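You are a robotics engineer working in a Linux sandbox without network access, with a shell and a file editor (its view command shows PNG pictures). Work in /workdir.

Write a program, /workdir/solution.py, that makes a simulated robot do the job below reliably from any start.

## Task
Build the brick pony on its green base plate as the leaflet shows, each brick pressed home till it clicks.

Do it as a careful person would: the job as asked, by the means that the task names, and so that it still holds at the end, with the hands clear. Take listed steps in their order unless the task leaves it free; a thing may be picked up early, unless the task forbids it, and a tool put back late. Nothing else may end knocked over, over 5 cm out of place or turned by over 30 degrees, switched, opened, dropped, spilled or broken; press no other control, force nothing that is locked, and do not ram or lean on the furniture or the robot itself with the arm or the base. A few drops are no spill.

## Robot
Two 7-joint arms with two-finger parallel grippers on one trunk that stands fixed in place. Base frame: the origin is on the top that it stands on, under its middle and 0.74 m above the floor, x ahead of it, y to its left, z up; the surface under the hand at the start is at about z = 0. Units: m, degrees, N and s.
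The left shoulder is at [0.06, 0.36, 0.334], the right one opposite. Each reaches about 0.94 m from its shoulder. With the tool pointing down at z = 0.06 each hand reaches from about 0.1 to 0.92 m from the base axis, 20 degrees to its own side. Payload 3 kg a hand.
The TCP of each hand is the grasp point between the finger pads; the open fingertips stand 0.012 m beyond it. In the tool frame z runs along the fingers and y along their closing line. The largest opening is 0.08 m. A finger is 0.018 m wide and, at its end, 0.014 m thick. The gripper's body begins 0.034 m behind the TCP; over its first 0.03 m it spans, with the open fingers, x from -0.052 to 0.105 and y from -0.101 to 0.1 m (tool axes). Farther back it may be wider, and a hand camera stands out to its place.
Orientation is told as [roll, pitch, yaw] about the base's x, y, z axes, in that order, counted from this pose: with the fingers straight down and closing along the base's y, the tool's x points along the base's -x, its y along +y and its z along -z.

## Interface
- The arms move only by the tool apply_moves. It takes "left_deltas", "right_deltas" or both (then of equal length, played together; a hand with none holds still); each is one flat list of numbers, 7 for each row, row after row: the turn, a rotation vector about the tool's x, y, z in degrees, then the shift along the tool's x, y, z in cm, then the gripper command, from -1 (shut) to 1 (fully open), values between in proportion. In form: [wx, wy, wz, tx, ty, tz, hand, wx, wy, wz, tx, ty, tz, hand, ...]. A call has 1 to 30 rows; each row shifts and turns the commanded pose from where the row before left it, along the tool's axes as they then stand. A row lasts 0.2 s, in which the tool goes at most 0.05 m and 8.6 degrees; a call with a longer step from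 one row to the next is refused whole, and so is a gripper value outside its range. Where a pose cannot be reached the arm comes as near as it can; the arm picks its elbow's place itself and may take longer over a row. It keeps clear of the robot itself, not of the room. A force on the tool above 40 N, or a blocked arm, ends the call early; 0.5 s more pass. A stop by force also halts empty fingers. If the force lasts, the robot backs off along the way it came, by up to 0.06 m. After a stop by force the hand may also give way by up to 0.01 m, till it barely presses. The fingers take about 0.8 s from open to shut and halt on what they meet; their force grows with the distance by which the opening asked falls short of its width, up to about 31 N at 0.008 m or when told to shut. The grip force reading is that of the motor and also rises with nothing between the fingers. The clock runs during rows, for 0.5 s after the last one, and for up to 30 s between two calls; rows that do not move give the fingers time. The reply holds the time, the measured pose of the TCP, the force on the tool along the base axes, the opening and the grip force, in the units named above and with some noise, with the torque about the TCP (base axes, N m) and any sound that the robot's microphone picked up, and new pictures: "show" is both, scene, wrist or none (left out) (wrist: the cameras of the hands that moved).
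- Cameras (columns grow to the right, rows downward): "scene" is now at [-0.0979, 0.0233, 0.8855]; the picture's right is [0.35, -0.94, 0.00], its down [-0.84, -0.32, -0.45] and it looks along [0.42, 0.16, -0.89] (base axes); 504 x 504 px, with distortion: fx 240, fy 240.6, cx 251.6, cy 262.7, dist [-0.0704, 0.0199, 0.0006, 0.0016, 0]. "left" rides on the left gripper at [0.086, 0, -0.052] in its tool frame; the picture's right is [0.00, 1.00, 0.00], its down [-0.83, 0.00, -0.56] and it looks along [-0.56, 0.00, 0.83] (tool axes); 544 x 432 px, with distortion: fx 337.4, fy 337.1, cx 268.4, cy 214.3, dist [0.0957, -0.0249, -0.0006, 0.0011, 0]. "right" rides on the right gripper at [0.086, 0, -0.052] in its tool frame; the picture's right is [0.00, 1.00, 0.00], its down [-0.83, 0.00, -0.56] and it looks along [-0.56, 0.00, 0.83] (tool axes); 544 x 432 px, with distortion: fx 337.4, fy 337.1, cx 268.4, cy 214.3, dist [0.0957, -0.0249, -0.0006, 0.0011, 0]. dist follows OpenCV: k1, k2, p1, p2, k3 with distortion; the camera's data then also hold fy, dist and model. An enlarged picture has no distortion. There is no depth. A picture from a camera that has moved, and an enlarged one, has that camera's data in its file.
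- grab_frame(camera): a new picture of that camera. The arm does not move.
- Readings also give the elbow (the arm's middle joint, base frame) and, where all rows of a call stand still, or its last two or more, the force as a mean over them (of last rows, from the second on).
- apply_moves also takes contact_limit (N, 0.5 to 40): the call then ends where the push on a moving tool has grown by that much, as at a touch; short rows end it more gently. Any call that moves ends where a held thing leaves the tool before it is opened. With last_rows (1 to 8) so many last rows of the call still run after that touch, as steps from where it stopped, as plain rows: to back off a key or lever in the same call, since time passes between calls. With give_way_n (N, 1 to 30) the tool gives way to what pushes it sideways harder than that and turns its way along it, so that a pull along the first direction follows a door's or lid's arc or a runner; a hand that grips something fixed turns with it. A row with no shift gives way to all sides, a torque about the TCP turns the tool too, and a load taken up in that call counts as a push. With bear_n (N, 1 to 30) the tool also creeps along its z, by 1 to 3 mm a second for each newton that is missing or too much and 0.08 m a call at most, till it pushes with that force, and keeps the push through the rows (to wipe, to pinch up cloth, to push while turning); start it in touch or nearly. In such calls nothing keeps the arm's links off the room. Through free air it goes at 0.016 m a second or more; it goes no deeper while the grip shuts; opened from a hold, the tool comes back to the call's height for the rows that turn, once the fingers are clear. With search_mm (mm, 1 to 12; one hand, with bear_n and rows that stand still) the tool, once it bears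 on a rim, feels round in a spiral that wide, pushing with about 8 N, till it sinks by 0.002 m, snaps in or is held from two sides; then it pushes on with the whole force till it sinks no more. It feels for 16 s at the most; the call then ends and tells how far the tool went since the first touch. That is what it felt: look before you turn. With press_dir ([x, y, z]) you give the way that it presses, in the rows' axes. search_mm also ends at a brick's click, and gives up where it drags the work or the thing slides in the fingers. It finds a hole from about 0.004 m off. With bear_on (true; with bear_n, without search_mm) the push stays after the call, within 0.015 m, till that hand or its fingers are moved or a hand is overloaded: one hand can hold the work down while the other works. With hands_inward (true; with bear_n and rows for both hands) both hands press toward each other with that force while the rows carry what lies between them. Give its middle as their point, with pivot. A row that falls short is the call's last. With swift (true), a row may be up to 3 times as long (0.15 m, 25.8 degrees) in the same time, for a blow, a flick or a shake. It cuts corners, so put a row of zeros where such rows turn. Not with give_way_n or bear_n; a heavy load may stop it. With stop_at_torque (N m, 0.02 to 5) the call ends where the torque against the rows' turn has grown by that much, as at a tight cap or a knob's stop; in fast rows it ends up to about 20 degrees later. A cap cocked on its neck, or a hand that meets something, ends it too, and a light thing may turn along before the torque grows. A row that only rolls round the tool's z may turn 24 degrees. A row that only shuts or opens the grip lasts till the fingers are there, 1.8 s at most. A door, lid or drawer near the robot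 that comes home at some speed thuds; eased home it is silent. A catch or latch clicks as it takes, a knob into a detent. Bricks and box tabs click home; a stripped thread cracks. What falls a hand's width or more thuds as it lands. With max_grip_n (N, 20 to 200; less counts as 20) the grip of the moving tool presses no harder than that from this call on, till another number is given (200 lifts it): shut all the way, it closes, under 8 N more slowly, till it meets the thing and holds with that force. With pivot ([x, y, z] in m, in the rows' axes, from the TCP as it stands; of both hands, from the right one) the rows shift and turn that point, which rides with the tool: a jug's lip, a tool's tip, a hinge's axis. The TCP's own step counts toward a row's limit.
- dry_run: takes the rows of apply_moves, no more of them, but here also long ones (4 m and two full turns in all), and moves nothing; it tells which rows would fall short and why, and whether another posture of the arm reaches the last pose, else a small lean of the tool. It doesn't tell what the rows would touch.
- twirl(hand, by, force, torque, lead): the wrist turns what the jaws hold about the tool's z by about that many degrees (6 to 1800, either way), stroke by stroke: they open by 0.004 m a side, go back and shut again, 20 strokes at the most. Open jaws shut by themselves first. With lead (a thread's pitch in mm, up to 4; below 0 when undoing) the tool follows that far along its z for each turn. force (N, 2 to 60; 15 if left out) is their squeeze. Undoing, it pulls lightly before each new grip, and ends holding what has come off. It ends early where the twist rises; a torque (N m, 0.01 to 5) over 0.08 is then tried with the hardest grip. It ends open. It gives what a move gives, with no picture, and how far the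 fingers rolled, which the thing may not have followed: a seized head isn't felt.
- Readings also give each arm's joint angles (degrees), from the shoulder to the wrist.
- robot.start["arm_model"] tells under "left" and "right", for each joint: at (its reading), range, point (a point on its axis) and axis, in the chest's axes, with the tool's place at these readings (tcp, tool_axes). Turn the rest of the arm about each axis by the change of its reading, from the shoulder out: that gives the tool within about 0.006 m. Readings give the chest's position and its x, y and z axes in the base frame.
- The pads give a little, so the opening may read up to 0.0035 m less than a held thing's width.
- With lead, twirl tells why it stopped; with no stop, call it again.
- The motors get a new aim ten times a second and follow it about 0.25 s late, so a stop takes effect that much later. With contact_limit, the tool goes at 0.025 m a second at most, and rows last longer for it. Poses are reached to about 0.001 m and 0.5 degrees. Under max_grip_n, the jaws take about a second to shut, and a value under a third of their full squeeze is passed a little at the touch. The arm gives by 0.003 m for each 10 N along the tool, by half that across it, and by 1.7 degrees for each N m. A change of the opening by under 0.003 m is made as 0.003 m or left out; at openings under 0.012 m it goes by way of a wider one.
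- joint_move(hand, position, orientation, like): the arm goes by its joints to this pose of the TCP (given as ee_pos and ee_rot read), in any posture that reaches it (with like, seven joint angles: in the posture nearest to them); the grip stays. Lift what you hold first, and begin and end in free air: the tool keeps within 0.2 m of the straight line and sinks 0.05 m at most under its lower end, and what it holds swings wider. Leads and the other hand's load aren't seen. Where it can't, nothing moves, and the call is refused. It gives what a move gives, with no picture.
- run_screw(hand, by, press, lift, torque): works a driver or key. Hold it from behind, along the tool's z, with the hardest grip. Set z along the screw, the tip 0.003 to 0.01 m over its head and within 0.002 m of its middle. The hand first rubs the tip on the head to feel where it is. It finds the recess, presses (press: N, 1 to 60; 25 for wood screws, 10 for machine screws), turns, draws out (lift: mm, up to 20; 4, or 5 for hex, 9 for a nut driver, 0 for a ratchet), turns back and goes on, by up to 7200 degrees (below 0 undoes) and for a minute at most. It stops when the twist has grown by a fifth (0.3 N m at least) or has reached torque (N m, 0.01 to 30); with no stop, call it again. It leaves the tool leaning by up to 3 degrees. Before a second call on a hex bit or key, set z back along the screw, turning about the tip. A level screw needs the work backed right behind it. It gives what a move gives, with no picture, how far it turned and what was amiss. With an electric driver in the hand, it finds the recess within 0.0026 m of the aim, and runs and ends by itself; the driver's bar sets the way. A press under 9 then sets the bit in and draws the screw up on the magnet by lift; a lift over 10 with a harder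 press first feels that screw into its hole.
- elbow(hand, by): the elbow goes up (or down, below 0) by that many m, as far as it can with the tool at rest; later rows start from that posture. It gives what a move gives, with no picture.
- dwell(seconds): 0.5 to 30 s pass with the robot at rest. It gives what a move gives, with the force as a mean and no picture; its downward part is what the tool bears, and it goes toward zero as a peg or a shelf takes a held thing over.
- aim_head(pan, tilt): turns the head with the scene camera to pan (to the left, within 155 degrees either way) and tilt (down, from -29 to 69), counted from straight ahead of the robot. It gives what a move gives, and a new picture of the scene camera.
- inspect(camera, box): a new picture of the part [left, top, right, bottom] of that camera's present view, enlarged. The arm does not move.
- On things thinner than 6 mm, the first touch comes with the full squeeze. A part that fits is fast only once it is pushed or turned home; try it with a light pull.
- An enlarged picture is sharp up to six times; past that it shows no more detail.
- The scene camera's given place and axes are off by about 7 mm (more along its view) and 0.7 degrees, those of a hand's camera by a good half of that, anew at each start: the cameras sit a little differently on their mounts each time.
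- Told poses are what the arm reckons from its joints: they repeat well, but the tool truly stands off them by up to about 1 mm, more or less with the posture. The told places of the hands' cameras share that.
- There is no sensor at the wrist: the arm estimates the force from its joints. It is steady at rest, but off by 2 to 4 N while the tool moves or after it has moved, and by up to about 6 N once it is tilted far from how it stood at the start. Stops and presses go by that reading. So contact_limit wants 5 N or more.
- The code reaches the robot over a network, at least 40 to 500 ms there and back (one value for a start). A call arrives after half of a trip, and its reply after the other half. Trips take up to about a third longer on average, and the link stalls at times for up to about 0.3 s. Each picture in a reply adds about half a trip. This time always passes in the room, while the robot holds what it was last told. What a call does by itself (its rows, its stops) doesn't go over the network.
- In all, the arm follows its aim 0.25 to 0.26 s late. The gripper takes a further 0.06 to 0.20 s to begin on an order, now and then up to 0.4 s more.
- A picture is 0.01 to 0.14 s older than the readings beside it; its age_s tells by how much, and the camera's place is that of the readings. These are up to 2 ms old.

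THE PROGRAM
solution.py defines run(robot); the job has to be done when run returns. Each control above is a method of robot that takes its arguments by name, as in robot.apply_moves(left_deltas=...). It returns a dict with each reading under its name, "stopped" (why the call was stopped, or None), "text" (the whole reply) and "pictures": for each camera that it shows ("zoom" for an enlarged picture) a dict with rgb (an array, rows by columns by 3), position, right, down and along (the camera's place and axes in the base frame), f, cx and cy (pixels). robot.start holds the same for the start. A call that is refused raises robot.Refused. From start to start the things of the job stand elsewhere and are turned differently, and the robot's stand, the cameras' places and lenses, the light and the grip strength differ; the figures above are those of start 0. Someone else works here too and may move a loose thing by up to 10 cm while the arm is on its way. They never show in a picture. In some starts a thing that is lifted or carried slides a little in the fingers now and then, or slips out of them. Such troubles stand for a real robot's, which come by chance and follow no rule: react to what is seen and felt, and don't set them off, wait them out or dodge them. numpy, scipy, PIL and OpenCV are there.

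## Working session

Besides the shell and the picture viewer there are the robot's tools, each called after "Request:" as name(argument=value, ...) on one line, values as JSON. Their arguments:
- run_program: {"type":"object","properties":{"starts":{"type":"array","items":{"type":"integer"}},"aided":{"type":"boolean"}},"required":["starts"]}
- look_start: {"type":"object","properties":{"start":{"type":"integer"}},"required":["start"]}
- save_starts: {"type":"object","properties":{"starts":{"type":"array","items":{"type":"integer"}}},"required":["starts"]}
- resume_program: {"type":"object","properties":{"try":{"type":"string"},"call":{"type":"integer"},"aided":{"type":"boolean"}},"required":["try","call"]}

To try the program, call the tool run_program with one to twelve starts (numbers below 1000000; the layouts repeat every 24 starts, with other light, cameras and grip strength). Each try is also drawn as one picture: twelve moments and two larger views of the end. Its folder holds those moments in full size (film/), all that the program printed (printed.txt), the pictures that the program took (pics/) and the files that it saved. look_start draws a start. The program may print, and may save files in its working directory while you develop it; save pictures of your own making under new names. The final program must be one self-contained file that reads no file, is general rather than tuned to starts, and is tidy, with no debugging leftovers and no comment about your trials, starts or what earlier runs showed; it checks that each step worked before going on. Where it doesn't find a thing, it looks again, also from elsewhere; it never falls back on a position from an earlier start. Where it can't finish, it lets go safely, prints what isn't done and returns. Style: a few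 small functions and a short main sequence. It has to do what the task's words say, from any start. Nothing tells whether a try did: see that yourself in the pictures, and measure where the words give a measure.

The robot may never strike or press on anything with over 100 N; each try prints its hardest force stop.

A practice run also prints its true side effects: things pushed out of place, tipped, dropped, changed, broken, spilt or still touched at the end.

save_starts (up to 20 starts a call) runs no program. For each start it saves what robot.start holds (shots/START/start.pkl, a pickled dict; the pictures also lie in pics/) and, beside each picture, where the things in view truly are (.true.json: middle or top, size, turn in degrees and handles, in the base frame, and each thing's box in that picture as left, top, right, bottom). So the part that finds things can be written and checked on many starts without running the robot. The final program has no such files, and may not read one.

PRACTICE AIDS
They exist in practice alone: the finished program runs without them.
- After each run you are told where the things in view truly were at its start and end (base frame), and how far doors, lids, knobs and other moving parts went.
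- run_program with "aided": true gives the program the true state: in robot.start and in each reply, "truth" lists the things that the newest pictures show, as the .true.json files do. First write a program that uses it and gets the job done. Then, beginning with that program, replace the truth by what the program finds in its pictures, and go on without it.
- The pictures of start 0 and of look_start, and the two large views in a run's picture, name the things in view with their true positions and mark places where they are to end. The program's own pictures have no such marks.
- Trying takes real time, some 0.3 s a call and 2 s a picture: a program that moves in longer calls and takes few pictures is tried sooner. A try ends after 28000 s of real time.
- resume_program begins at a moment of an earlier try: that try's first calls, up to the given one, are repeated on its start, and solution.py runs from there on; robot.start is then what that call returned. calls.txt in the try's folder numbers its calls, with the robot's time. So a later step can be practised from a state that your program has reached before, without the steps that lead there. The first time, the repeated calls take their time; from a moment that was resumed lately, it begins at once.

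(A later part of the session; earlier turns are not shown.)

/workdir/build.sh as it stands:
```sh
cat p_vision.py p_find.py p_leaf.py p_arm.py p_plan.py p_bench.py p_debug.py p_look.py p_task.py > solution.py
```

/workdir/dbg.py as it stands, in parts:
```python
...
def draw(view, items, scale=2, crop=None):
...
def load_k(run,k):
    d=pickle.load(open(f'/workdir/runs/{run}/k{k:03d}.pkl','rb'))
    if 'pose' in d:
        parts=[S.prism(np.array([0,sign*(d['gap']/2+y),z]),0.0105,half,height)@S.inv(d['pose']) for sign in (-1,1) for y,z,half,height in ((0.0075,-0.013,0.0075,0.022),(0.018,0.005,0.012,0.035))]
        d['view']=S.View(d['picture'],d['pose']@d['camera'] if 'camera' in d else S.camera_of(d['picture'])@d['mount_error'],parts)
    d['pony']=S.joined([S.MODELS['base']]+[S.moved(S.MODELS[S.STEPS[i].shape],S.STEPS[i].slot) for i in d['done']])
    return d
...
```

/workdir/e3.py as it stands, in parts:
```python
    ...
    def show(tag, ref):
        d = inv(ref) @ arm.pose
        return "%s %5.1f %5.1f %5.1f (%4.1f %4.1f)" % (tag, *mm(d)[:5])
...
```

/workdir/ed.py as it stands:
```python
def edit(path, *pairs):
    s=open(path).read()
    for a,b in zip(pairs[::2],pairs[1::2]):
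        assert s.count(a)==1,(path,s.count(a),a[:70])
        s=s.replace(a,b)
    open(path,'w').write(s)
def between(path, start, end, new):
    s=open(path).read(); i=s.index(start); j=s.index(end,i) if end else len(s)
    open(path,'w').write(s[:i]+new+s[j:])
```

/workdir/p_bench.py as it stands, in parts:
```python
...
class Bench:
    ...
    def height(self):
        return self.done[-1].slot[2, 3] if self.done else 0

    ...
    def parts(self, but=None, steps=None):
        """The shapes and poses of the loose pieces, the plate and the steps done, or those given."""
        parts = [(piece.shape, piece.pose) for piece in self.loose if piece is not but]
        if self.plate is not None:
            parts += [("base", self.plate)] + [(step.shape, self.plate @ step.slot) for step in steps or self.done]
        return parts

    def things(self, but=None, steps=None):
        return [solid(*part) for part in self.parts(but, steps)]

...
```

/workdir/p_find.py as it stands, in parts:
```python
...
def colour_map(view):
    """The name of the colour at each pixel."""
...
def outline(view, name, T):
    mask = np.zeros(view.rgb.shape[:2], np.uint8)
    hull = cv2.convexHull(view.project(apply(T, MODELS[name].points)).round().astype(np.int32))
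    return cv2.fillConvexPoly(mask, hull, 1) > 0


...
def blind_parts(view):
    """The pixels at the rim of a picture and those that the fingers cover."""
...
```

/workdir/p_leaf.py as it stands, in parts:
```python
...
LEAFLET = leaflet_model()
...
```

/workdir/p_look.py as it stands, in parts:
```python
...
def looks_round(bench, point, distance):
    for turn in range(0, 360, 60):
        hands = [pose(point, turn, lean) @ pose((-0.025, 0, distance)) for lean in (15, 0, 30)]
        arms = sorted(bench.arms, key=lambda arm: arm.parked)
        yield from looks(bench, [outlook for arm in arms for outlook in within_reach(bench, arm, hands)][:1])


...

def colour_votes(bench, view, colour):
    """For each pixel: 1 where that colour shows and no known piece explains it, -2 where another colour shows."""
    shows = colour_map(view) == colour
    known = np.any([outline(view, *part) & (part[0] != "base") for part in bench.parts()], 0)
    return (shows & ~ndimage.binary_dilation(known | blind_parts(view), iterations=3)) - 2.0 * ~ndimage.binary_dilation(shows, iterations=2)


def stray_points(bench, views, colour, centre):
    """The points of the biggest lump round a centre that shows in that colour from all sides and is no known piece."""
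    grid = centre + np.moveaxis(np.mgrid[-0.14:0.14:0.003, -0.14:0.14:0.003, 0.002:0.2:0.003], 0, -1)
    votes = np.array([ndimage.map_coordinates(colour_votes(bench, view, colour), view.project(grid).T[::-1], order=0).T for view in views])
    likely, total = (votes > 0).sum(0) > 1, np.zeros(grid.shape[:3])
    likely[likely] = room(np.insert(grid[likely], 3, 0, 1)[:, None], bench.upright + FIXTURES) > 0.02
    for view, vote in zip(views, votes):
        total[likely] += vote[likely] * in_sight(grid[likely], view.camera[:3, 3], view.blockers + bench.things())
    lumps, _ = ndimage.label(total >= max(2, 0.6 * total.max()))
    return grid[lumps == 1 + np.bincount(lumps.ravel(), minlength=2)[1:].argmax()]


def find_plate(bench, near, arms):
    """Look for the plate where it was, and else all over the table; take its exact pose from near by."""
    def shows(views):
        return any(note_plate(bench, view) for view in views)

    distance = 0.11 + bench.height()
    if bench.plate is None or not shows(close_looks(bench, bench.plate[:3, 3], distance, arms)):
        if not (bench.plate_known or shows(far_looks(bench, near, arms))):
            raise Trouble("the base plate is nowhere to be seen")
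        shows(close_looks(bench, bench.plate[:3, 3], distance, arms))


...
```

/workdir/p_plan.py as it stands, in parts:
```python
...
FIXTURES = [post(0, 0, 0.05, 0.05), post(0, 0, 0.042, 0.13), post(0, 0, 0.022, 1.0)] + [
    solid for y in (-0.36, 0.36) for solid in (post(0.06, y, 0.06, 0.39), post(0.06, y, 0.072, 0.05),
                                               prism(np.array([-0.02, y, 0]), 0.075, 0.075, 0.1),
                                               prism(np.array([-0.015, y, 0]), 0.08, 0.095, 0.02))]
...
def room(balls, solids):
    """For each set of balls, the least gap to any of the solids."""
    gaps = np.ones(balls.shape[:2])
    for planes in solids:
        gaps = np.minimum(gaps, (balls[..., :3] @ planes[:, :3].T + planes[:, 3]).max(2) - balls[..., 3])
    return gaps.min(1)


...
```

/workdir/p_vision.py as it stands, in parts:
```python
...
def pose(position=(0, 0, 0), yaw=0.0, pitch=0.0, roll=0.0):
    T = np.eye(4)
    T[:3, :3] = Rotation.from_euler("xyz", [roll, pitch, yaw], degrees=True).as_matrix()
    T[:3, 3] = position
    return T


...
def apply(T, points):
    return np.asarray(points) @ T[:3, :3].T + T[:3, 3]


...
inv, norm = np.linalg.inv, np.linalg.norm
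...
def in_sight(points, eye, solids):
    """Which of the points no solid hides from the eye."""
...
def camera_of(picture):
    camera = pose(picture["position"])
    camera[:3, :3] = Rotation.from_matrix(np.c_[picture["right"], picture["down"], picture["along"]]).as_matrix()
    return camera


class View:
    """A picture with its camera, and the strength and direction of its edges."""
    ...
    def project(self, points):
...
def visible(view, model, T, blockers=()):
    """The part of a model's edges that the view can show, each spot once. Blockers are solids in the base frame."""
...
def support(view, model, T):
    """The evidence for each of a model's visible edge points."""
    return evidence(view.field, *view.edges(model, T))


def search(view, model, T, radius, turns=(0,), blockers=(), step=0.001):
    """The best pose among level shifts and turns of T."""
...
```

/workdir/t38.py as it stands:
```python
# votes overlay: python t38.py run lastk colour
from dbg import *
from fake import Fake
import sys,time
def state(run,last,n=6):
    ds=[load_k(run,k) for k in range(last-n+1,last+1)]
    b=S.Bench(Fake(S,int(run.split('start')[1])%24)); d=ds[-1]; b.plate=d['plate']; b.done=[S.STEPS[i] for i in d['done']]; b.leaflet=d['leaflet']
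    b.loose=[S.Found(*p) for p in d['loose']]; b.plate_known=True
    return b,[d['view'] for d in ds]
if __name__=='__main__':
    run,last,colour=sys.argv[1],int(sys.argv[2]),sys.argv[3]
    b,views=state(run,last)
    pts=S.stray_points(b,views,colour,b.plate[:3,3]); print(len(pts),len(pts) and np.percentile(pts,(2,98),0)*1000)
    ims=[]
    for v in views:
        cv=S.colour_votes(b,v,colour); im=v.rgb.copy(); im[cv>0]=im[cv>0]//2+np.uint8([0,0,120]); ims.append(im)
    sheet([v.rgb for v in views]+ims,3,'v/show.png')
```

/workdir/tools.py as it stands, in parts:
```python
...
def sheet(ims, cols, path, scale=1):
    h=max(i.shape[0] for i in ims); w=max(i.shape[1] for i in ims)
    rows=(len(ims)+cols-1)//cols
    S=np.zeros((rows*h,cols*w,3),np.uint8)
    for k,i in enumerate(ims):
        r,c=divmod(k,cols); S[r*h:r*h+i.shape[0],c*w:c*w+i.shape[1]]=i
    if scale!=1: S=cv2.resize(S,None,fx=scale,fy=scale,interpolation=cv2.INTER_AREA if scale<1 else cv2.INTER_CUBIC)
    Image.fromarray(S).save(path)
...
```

View /workdir/v/show.png

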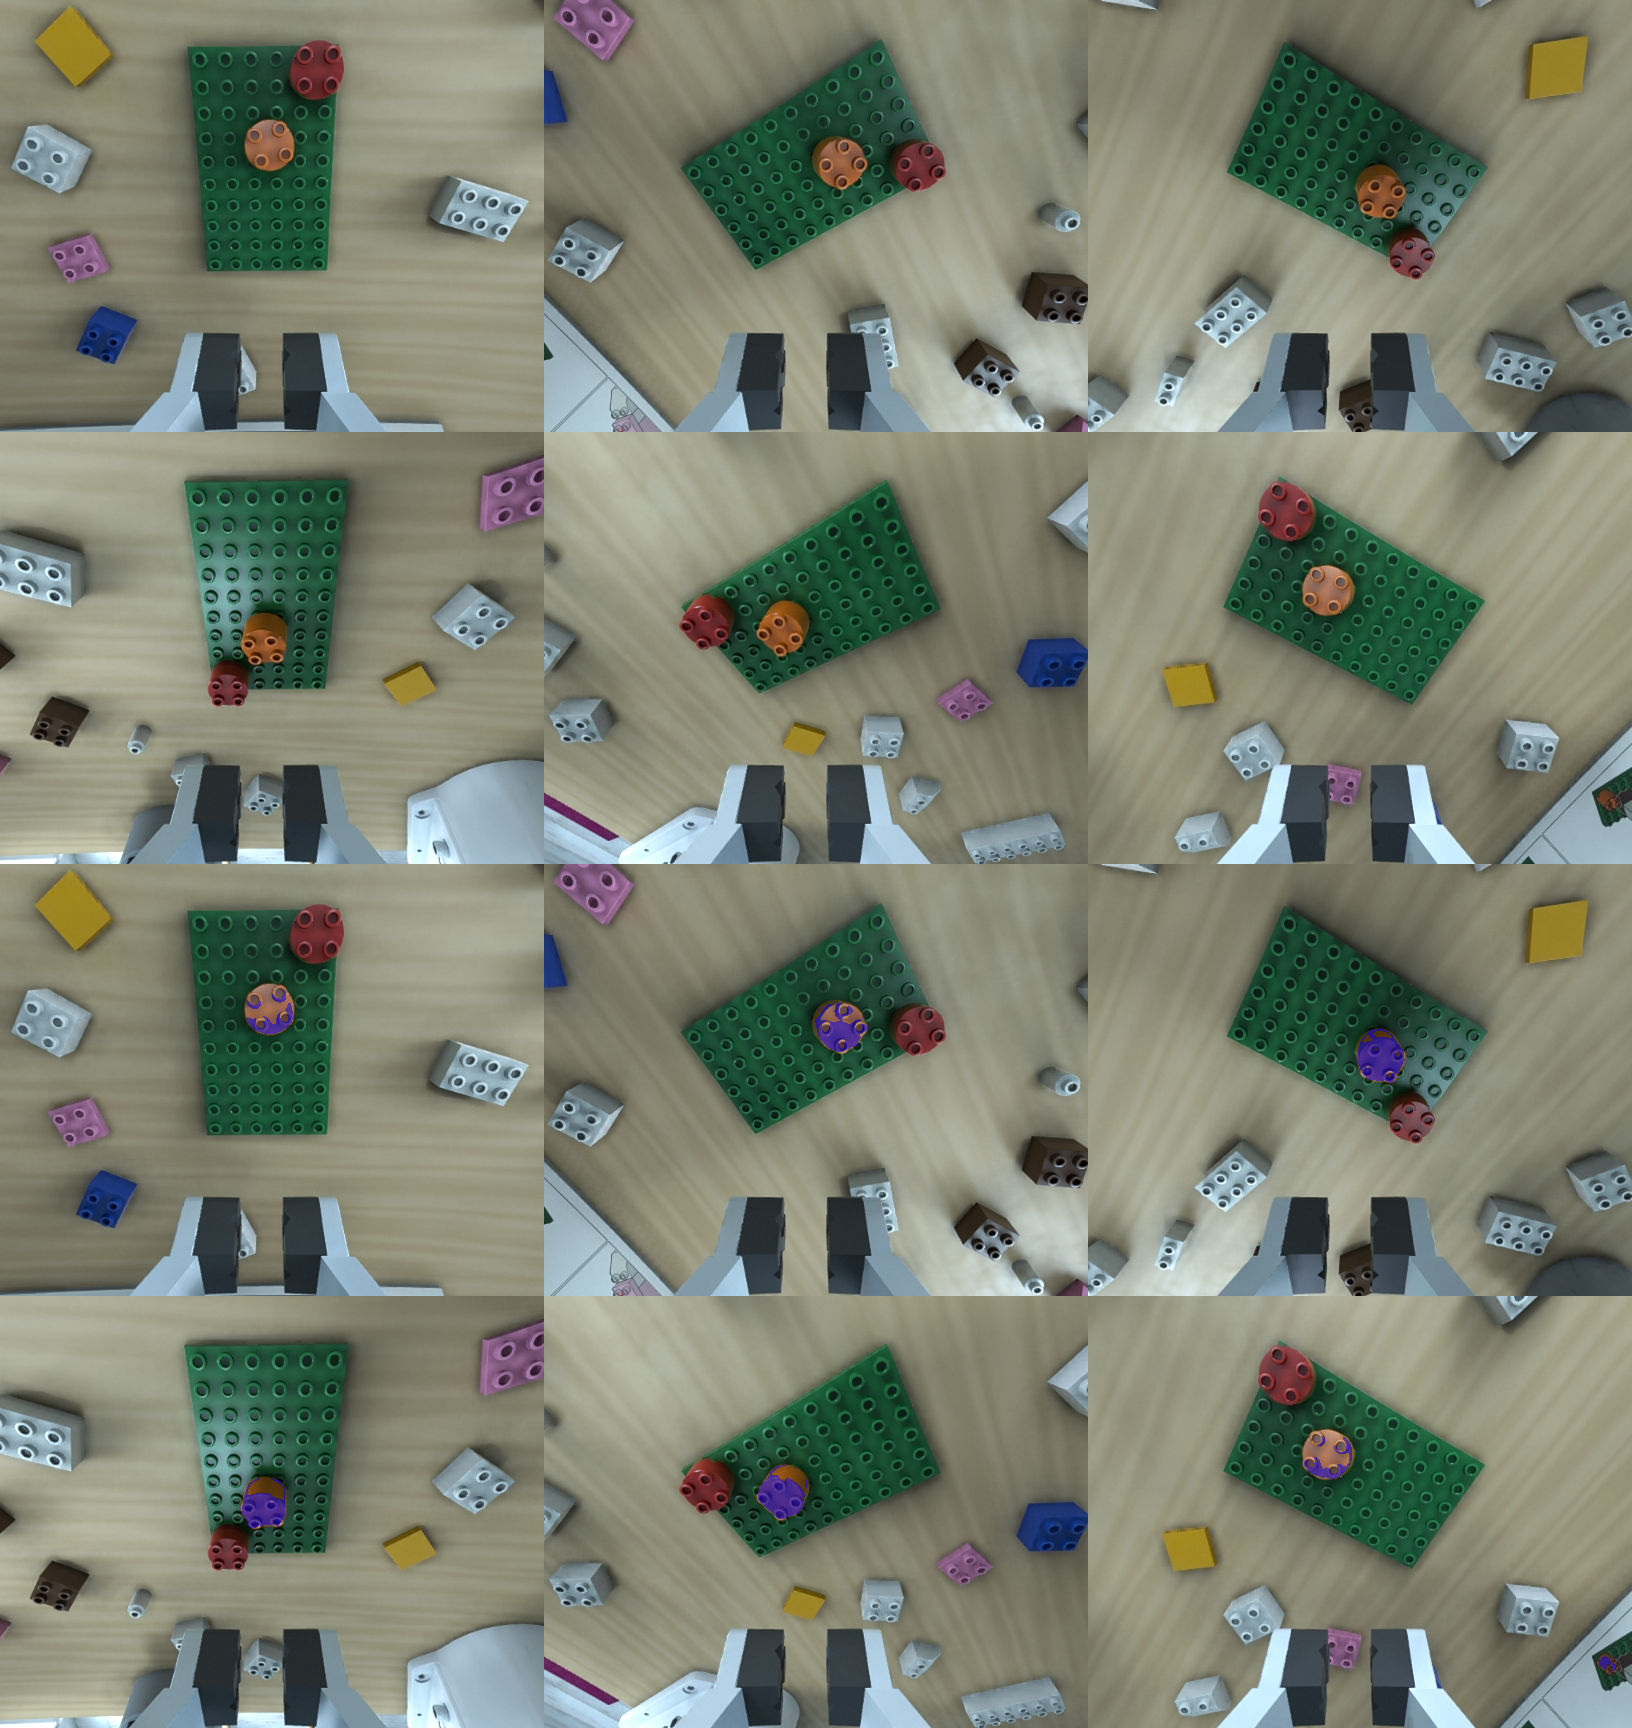

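```bash
cd /workdir && export OMP_NUM_THREADS=1 && python - <<'E'
from ed import *
between('p_look.py','def colour_votes','def find_plate','''def colour_votes(bench, view, colour):
    """For each pixel: 1 where that colour shows and nothing known explains it, -3 where the bare plate or table shows."""
    colours, plate = colour_map(view), outline(view, "base", bench.plate)
    walled = copy.copy(view)
    walled.blockers = view.blockers + bench.upright + FIXTURES
    known = blind_parts(walled) | np.any([outline(view, *part) for part in bench.parts() if part[0] != "base"], 0)
    bare = ndimage.binary_erosion((colours == "green") | (colours == "wood") & ~plate)
    return ((colours == colour) & ~ndimage.binary_dilation(known, iterations=2)) - 3.0 * bare


def stray_points(bench, views, colour, centre):
    """The points of the biggest lump round a centre that shows in that colour from several sides and is no known piece."""
    grid = centre + np.moveaxis(np.mgrid[-0.14:0.14:0.003, -0.14:0.14:0.003, 0.002:bench.height() + 0.06:0.003], 0, -1)
    votes = np.array([ndimage.map_coordinates(colour_votes(bench, view, colour), view.project(grid).T[::-1], order=0).T for view in views])
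    likely, total = (votes > 0).sum(0) > 1, np.zeros(grid.shape[:3])
    likely[likely] = room(np.insert(grid[likely], 3, 0, 1)[:, None], bench.upright + FIXTURES) > 0.02
    for view, vote in zip(views, votes):
        total[likely] += vote[likely] * in_sight(grid[likely], view.camera[:3, 3], view.blockers + bench.things())
    lumps, _ = ndimage.label(total >= 2)
    return grid[lumps == 1 + np.bincount(lumps.ravel(), total.ravel() ** 3, 2)[1:].argmax()]


''')
edit('p_look.py','for lean in (15, 0, 30)]','for lean in (-18, -6, 6, 20)]')
E
sh build.sh && cat > t39.py <<'E'
from t38 import *
ims=[]
for run,last,colour in [('024_start33',k,'orange') for k in (28,39,50,104,115)]+[('024_start37',46,'brown'),('024_start37',72,'white'),('024_start37',149,'white'),('024_start37',215,'white'),('024_start37',46,'white'),('024_start37',72,'brown'),('024_start37',72,'pink'),('024_start33',28,'white'),('024_start33',28,'brown'),('024_start33',28,'yellow')]:
    b,views=state(run,last); t=time.time()
    pts=S.stray_points(b,views,colour,b.plate[:3,3]); print(run,last,colour,len(pts),len(pts) and (np.percentile(pts,(2,50,98),0)*1000).round().tolist(),'%.1f'%(time.time()-t))
    if len(pts): ims.append(draw(views[1],[(views[1].project(pts),(255,0,0))],1))
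sheet(ims[:12],4,'v/show.png')
E
python t39.py
```

```text
024_start33 28 orange 1114 [[269.0, -126.0, 11.0], [284.0, -111.0, 26.0], [296.0, -96.0, 56.0]] 1.2
024_start33 39 orange 1246 [[263.0, -124.0, 11.0], [278.0, -109.0, 29.0], [290.0, -94.0, 62.0]] 1.2
024_start33 50 orange 1071 [[263.0, -123.0, 11.0], [278.0, -108.0, 29.0], [290.0, -96.0, 56.0]] 1.2
024_start33 104 orange 1273 [[263.0, -123.0, 11.0], [278.0, -108.0, 29.0], [290.0, -93.0, 62.0]] 1.1
024_start33 115 orange 1160 [[259.0, -124.0, 11.0], [277.0, -109.0, 29.0], [289.0, -94.0, 56.0]] 1.1
024_start37 46 brown 1537 [[378.0, -113.0, 5.0], [393.0, -98.0, 29.0], [411.0, -80.0, 62.0]] 1.1
024_start37 72 white 1839 [[362.0, -93.0, 11.0], [380.0, -75.0, 32.0], [398.0, -57.0, 65.0]] 1.1
024_start37 149 white 4314 [[401.0, -103.0, 11.0], [419.0, -58.0, 53.0], [457.0, -19.0, 83.0]] 1.6
024_start37 215 white 4280 [[401.0, -103.0, 11.0], [419.0, -58.0, 56.0], [455.0, -19.0, 83.0]] 1.5
024_start37 46 white 178 [[510.0, -98.0, 26.0], [516.0, -47.0, 38.0], [519.0, -17.0, 53.0]] 1.0
024_start37 72 brown 3 [[425.0, -120.0, 38.0], [425.0, -120.0, 41.0], [425.0, -120.0, 44.0]] 1.1
024_start37 72 pink 0 0 1.1
024_start33 28 white 3 [[335.0, 3.0, 29.0], [335.0, 3.0, 32.0], [335.0, 3.0, 35.0]] 1.3
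024_start33 28 brown 20 [[272.0, -108.0, 18.0], [272.0, -105.0, 29.0], [275.0, -102.0, 41.0]] 1.1
024_start33 28 yellow 192 [[281.0, -126.0, 11.0], [293.0, -114.0, 19.0], [299.0, -96.0, 35.0]] 1.1
```

View /workdir/v/show.png

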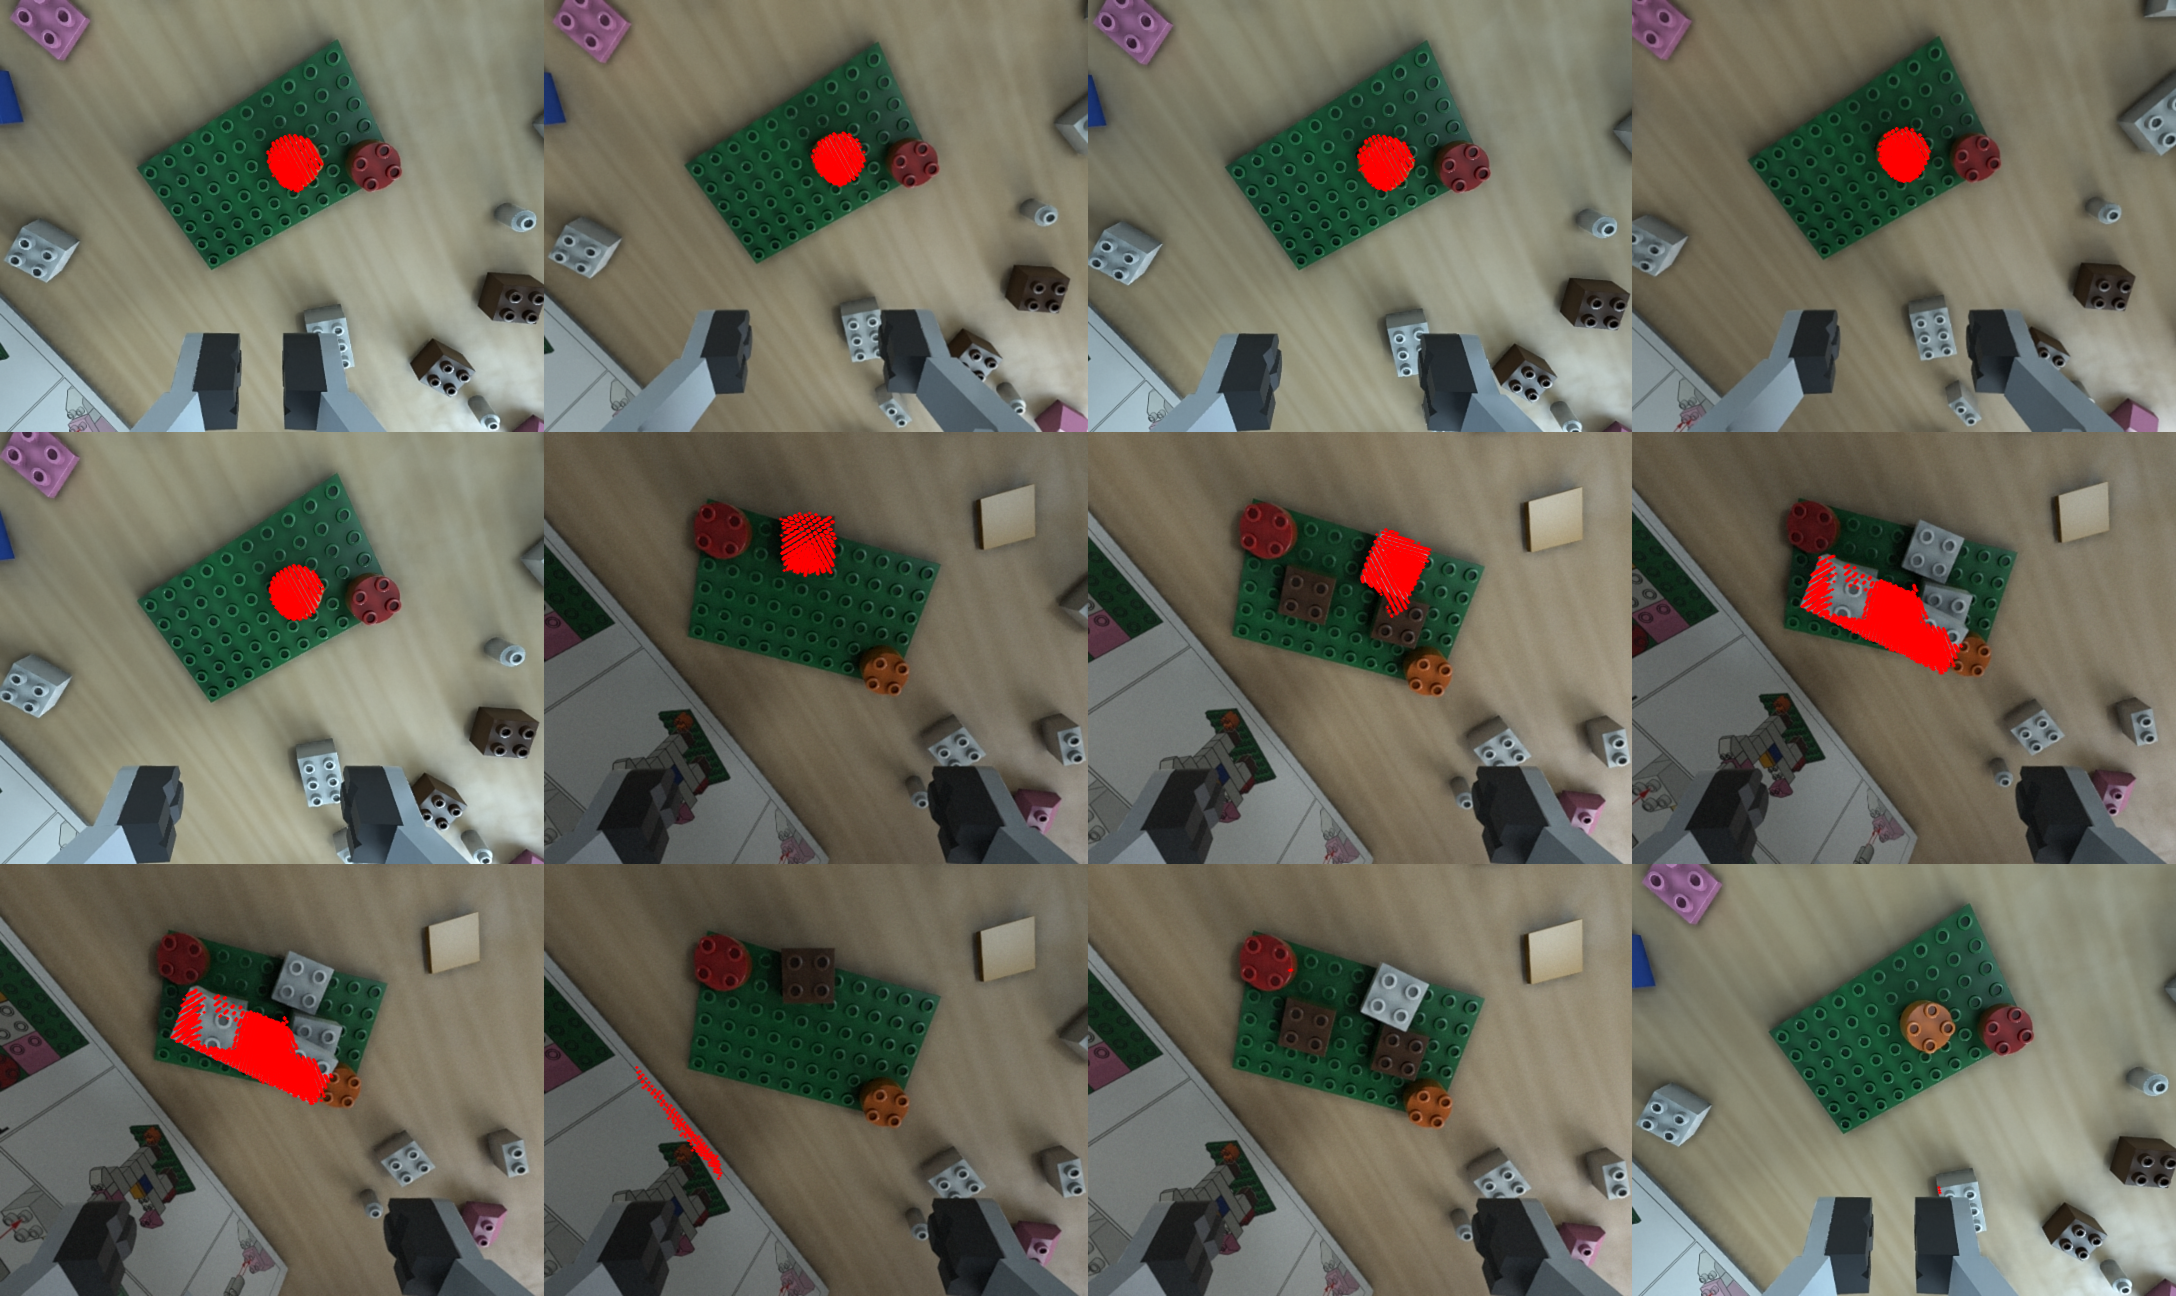

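```bash
cd /workdir && export OMP_NUM_THREADS=1 && grep -h LEAFLET runs/024_start37/printed.txt && cat > t40.py <<'E'
from t38 import *
ims=[]
for run,ks in (('024_start37',(41,42,46)),('024_start33',(24,4,9)),('023_start26',(3,4,9)),('023_start29',(3,4,9))):
    L=load_k(run,20)['leaflet']
    for k in ks:
        v=load_k(run,k)['view']; ims.append(draw(v,[(v.project(S.apply(L,S.LEAFLET.points)),(255,0,0))],1))
sheet(ims,3,'v/show.png')
E
python t40.py
```

```text
[1 18] LEAFLET [538.  -73.    0.    0.    0.    1.5]
[12 114] LEAFLET [534.   -62.     0.     0.     0.     0.75]
```

View /workdir/v/show.png

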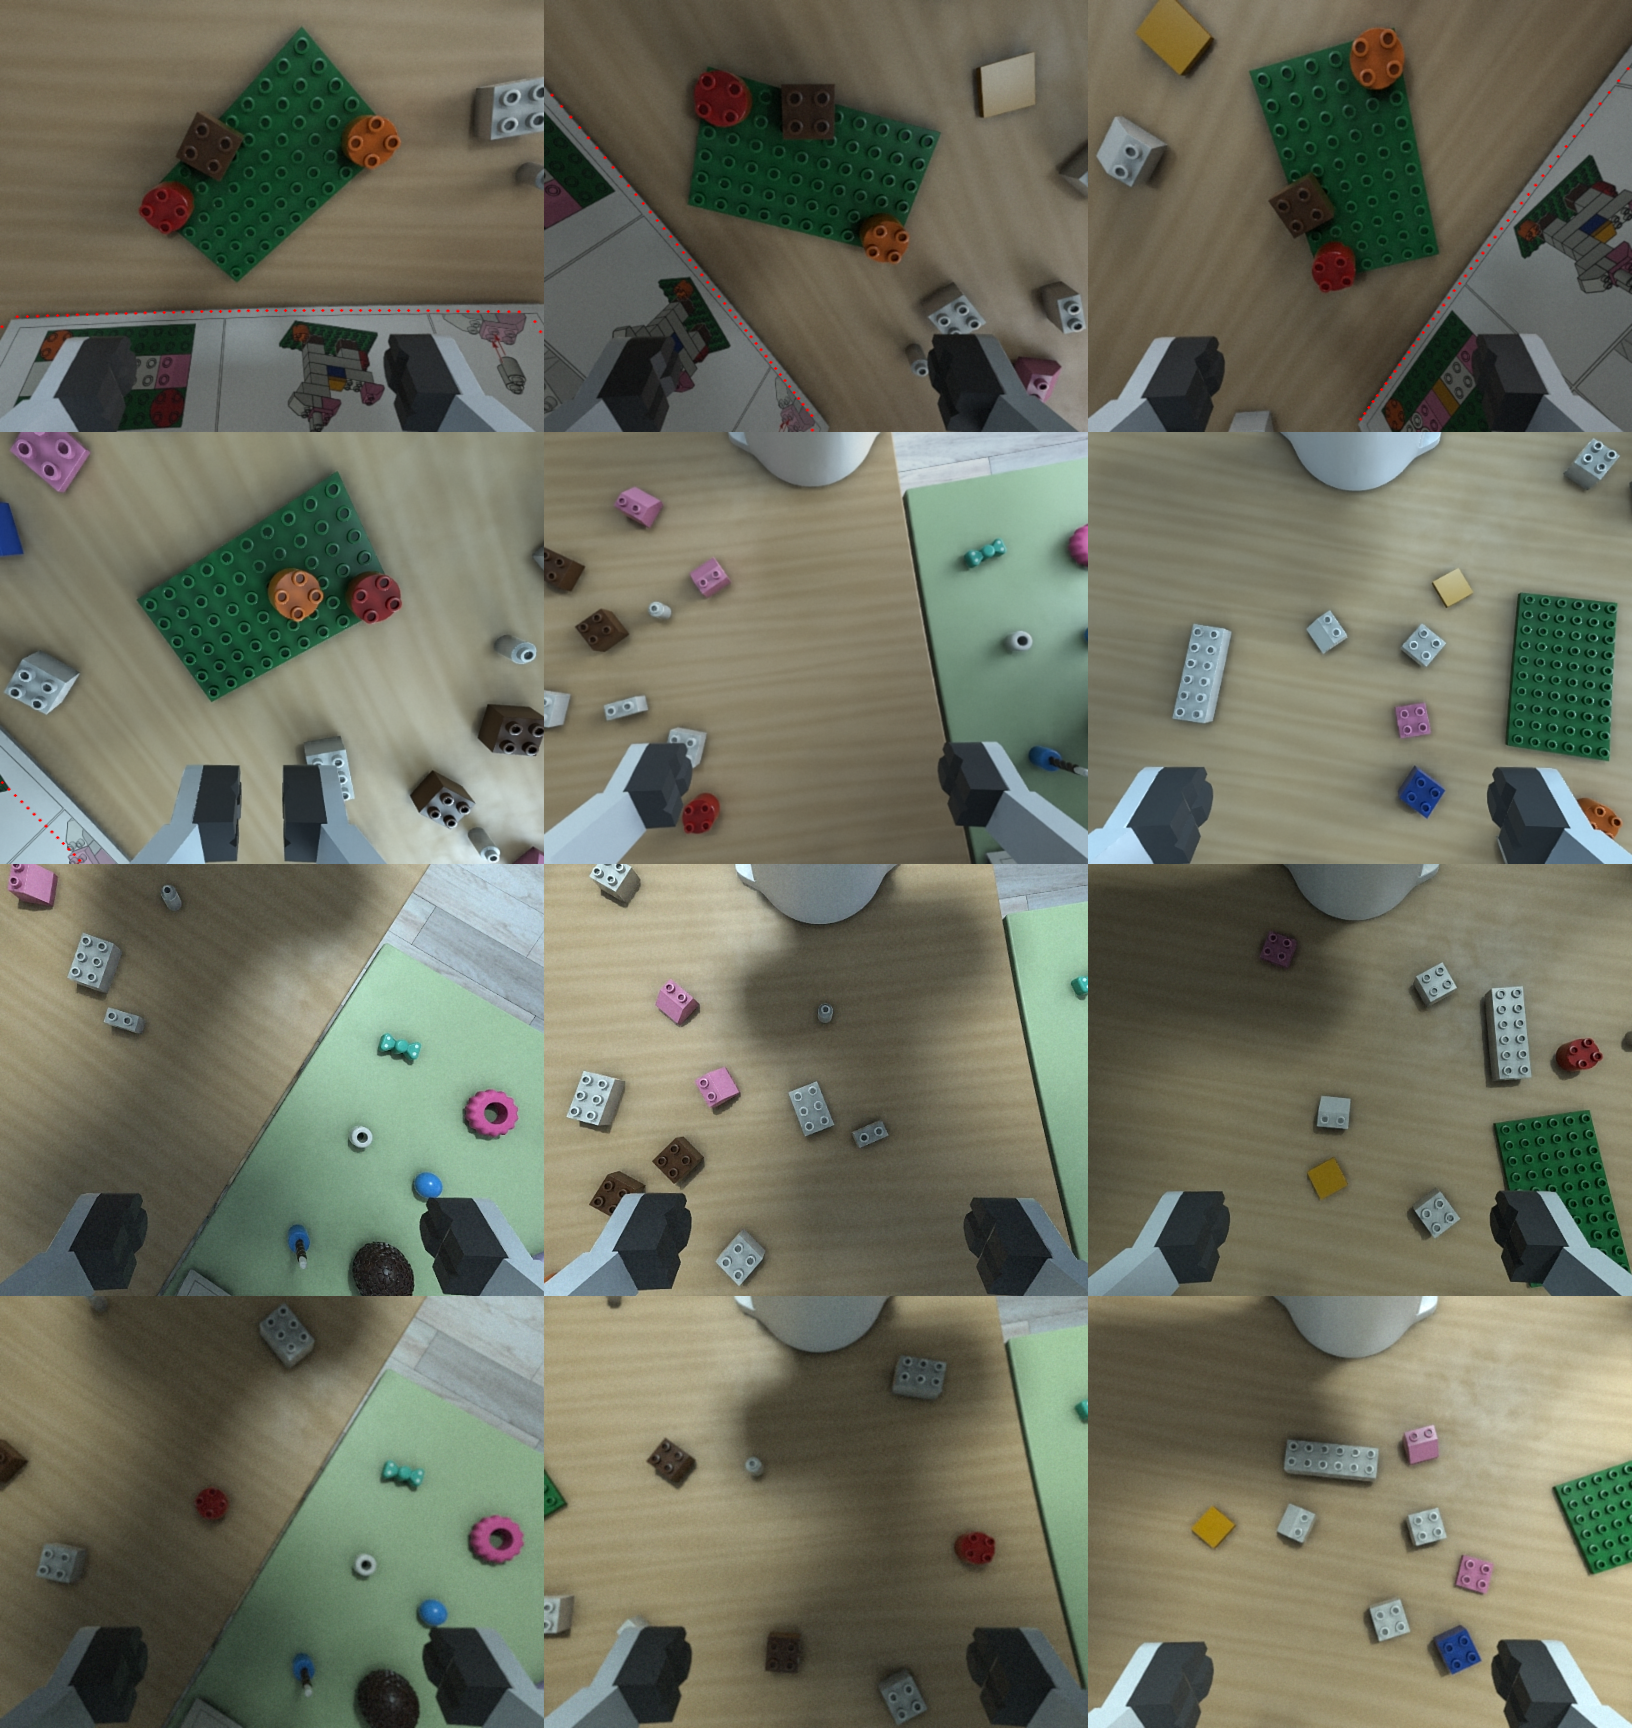

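```bash
cd /workdir && export OMP_NUM_THREADS=1 && grep -H LEAFLET runs/024_start33/printed.txt runs/023_start*/printed.txt | cut -c1-120 && cat > t41.py <<'E'
from t38 import *
ims=[]
run='024_start33'
for k in (1,13,17):
    d=load_k(run,k); v=S.View(d['picture'],S.camera_of(d['picture'])); L=load_k(run,20)['leaflet']
    ims.append(cv2.resize(draw(v,[(v.project(S.apply(L,S.LEAFLET.points)),(255,0,0))],1),(700,700)))
    print(v.rgb.shape)
sheet(ims,3,'v/show.png')
E
python t41.py
```

```text
runs/024_start33/printed.txt:[1 19] LEAFLET [ 576.   -150.      0.      0.      0.     -2.25]
runs/024_start33/printed.txt:[12 105] LEAFLET [ 576.  -165.     0.     0.     0.    -1.5]
runs/023_start25/printed.txt:[1 19] LEAFLET [486.   62.    0.    0.    0.    1.5]
runs/023_start25/printed.txt:[20 159] LEAFLET [479.    58.     0.     0.     0.     0.75]
runs/023_start26/printed.txt:[1 18] LEAFLET [530.  -12.    0.    0.    0.   -1.5]
runs/023_start26/printed.txt:[12 107] LEAFLET [530.    2.    0.    0.    0.   -1.5]
runs/023_start27/printed.txt:[1 18] LEAFLET [520. 109.   0.   0.   0.   0.]
runs/023_start27/printed.txt:[12 102] LEAFLET [522.   113.     0.     0.     0.     0.75]
runs/023_start28/printed.txt:[1 17] LEAFLET [ 497.  -163.     0.     0.     0.    -1.5]
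runs/023_start28/printed.txt:[12 98] LEAFLET [ 504.  -189.     0.     0.     0.    -1.5]
runs/023_start29/printed.txt:[1 19] LEAFLET [548.  -26.    0.    0.    0.    1.5]
runs/023_start29/printed.txt:[12 106] LEAFLET [545.  -28.    0.    0.    0.    1.5]
runs/023_start30/printed.txt:[1 17] LEAFLET [512.   67.    0.    0.    0.   -1.5]
runs/023_start30/printed.txt:[12 107] LEAFLET [500.   56.    0.    0.    0.   -1.5]
runs/023_start31/printed.txt:[1 17] LEAFLET [ 503. -295.    0.    0.    0.    9.]
runs/023_start31/printed.txt:[15 129] LEAFLET [ 508.   -288.      0.      0.      0.      8.25]
runs/023_start32/printed.txt:[1 16] LEAFLET [499.   136.     0.     0.     0.    -3.75]
runs/023_start32/printed.txt:[12 105] LEAFLET [501. 146.   0.   0.   0.  -3.]
(504, 504, 3)
(504, 504, 3)
(504, 504, 3)
```

View /workdir/v/show.png

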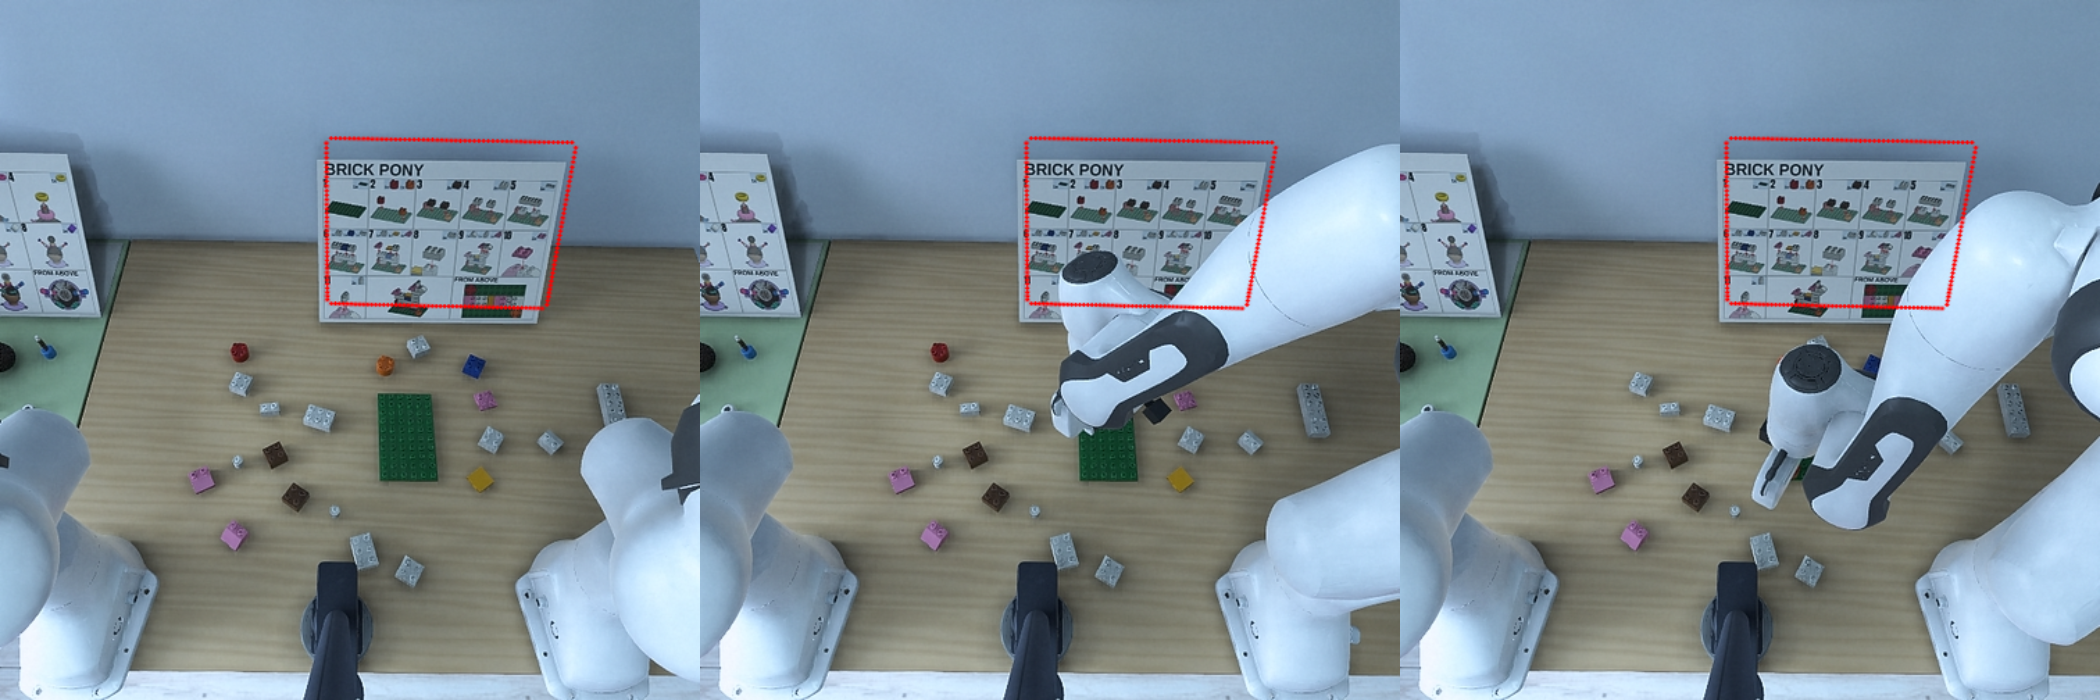

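```bash
cd /workdir && export OMP_NUM_THREADS=1 && cat > t42.py <<'E'
from t38 import *
np.set_printoptions(precision=2,suppress=True,linewidth=200)
d=load_k('024_start33',1); p=d['picture']
for size in (5,7,9):
    u=dict(p,rgb=cv2.morphologyEx(p['rgb'],cv2.MORPH_CLOSE,np.ones((size,size)))); v=S.View(u,S.camera_of(p))
    print(size,'grain',v.grain)
    for x in np.arange(0.52,0.59,0.004):
        T=S.search(v,S.LEAFLET,S.pose((x,-0.15,0),-1.5),0.002,(-1.5,-0.75,0,0.75,1.5),step=0.002)
        m=S.visible(v,S.LEAFLET,T); s=S.support(v,m,T); z=m.points[:,2]
        print('%.3f'%T[0,3],'%.2f'%(s.sum()/len(S.LEAFLET.points)),'bottom %.2f top %.2f sides %.2f'%(s[z<1e-4].mean(),s[z>0.2599].mean(),s[(z>1e-4)&(z<0.2599)].mean()))
    if size==5: sheet([cv2.resize(u['rgb'][80:260,200:440],None,fx=4,fy=4),cv2.resize(np.uint8(np.dstack([np.linalg.norm(v.field,axis=2)]*3)*255)[80:260,200:440],None,fx=4,fy=4)],2,'v/show.png')
E
python t42.py | head -42
```

```text
5 grain 0.016789531
0.520 0.57 bottom 0.54 top 0.85 sides 0.40
0.526 0.51 bottom 0.29 top 0.87 sides 0.42
0.530 0.55 bottom 0.63 top 0.73 sides 0.37
0.530 0.55 bottom 0.63 top 0.73 sides 0.37
0.538 0.53 bottom 0.96 top 0.02 sides 0.58
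0.542 0.61 bottom 0.85 top 0.22 sides 0.71
0.542 0.61 bottom 0.85 top 0.22 sides 0.71
0.546 0.55 bottom 0.43 top 0.30 sides 0.83
0.552 0.57 bottom 0.33 top 0.33 sides 0.90
0.556 0.58 bottom 0.32 top 0.45 sides 0.86
0.560 0.55 bottom 0.10 top 0.50 sides 0.91
0.566 0.53 bottom -0.03 top 0.59 sides 0.89
0.570 0.59 bottom 0.17 top 0.58 sides 0.89
0.574 0.60 bottom 0.26 top 0.57 sides 0.86
0.576 0.61 bottom 0.31 top 0.58 sides 0.84
0.578 0.60 bottom 0.29 top 0.59 sides 0.82
0.582 0.56 bottom 0.16 top 0.64 sides 0.78
0.586 0.49 bottom -0.02 top 0.66 sides 0.72
7 grain 0.013322452
0.518 0.40 bottom 0.28 top 0.55 sides 0.38
0.526 0.44 bottom 0.09 top 0.88 sides 0.38
0.530 0.55 bottom 0.60 top 0.75 sides 0.37
0.532 0.53 bottom 0.87 top 0.35 sides 0.42
0.536 0.49 bottom 0.98 top -0.12 sides 0.59
0.542 0.53 bottom 0.87 top -0.11 sides 0.75
0.542 0.53 bottom 0.87 top -0.11 sides 0.75
0.550 0.54 bottom 0.37 top 0.23 sides 0.89
0.554 0.57 bottom 0.24 top 0.39 sides 0.93
0.556 0.58 bottom 0.18 top 0.48 sides 0.94
0.560 0.56 bottom 0.03 top 0.58 sides 0.92
0.566 0.52 bottom -0.16 top 0.68 sides 0.90
0.570 0.59 bottom 0.11 top 0.66 sides 0.88
0.572 0.60 bottom 0.16 top 0.65 sides 0.87
0.576 0.60 bottom 0.14 top 0.67 sides 0.88
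0.578 0.58 bottom 0.13 top 0.67 sides 0.85
0.582 0.56 bottom 0.06 top 0.71 sides 0.81
0.586 0.51 bottom -0.06 top 0.74 sides 0.75
9 grain 0.011072642
0.522 0.38 bottom -0.14 top 0.92 sides 0.36
0.526 0.45 bottom 0.14 top 0.89 sides 0.36
0.530 0.54 bottom 0.62 top 0.73 sides 0.35
```

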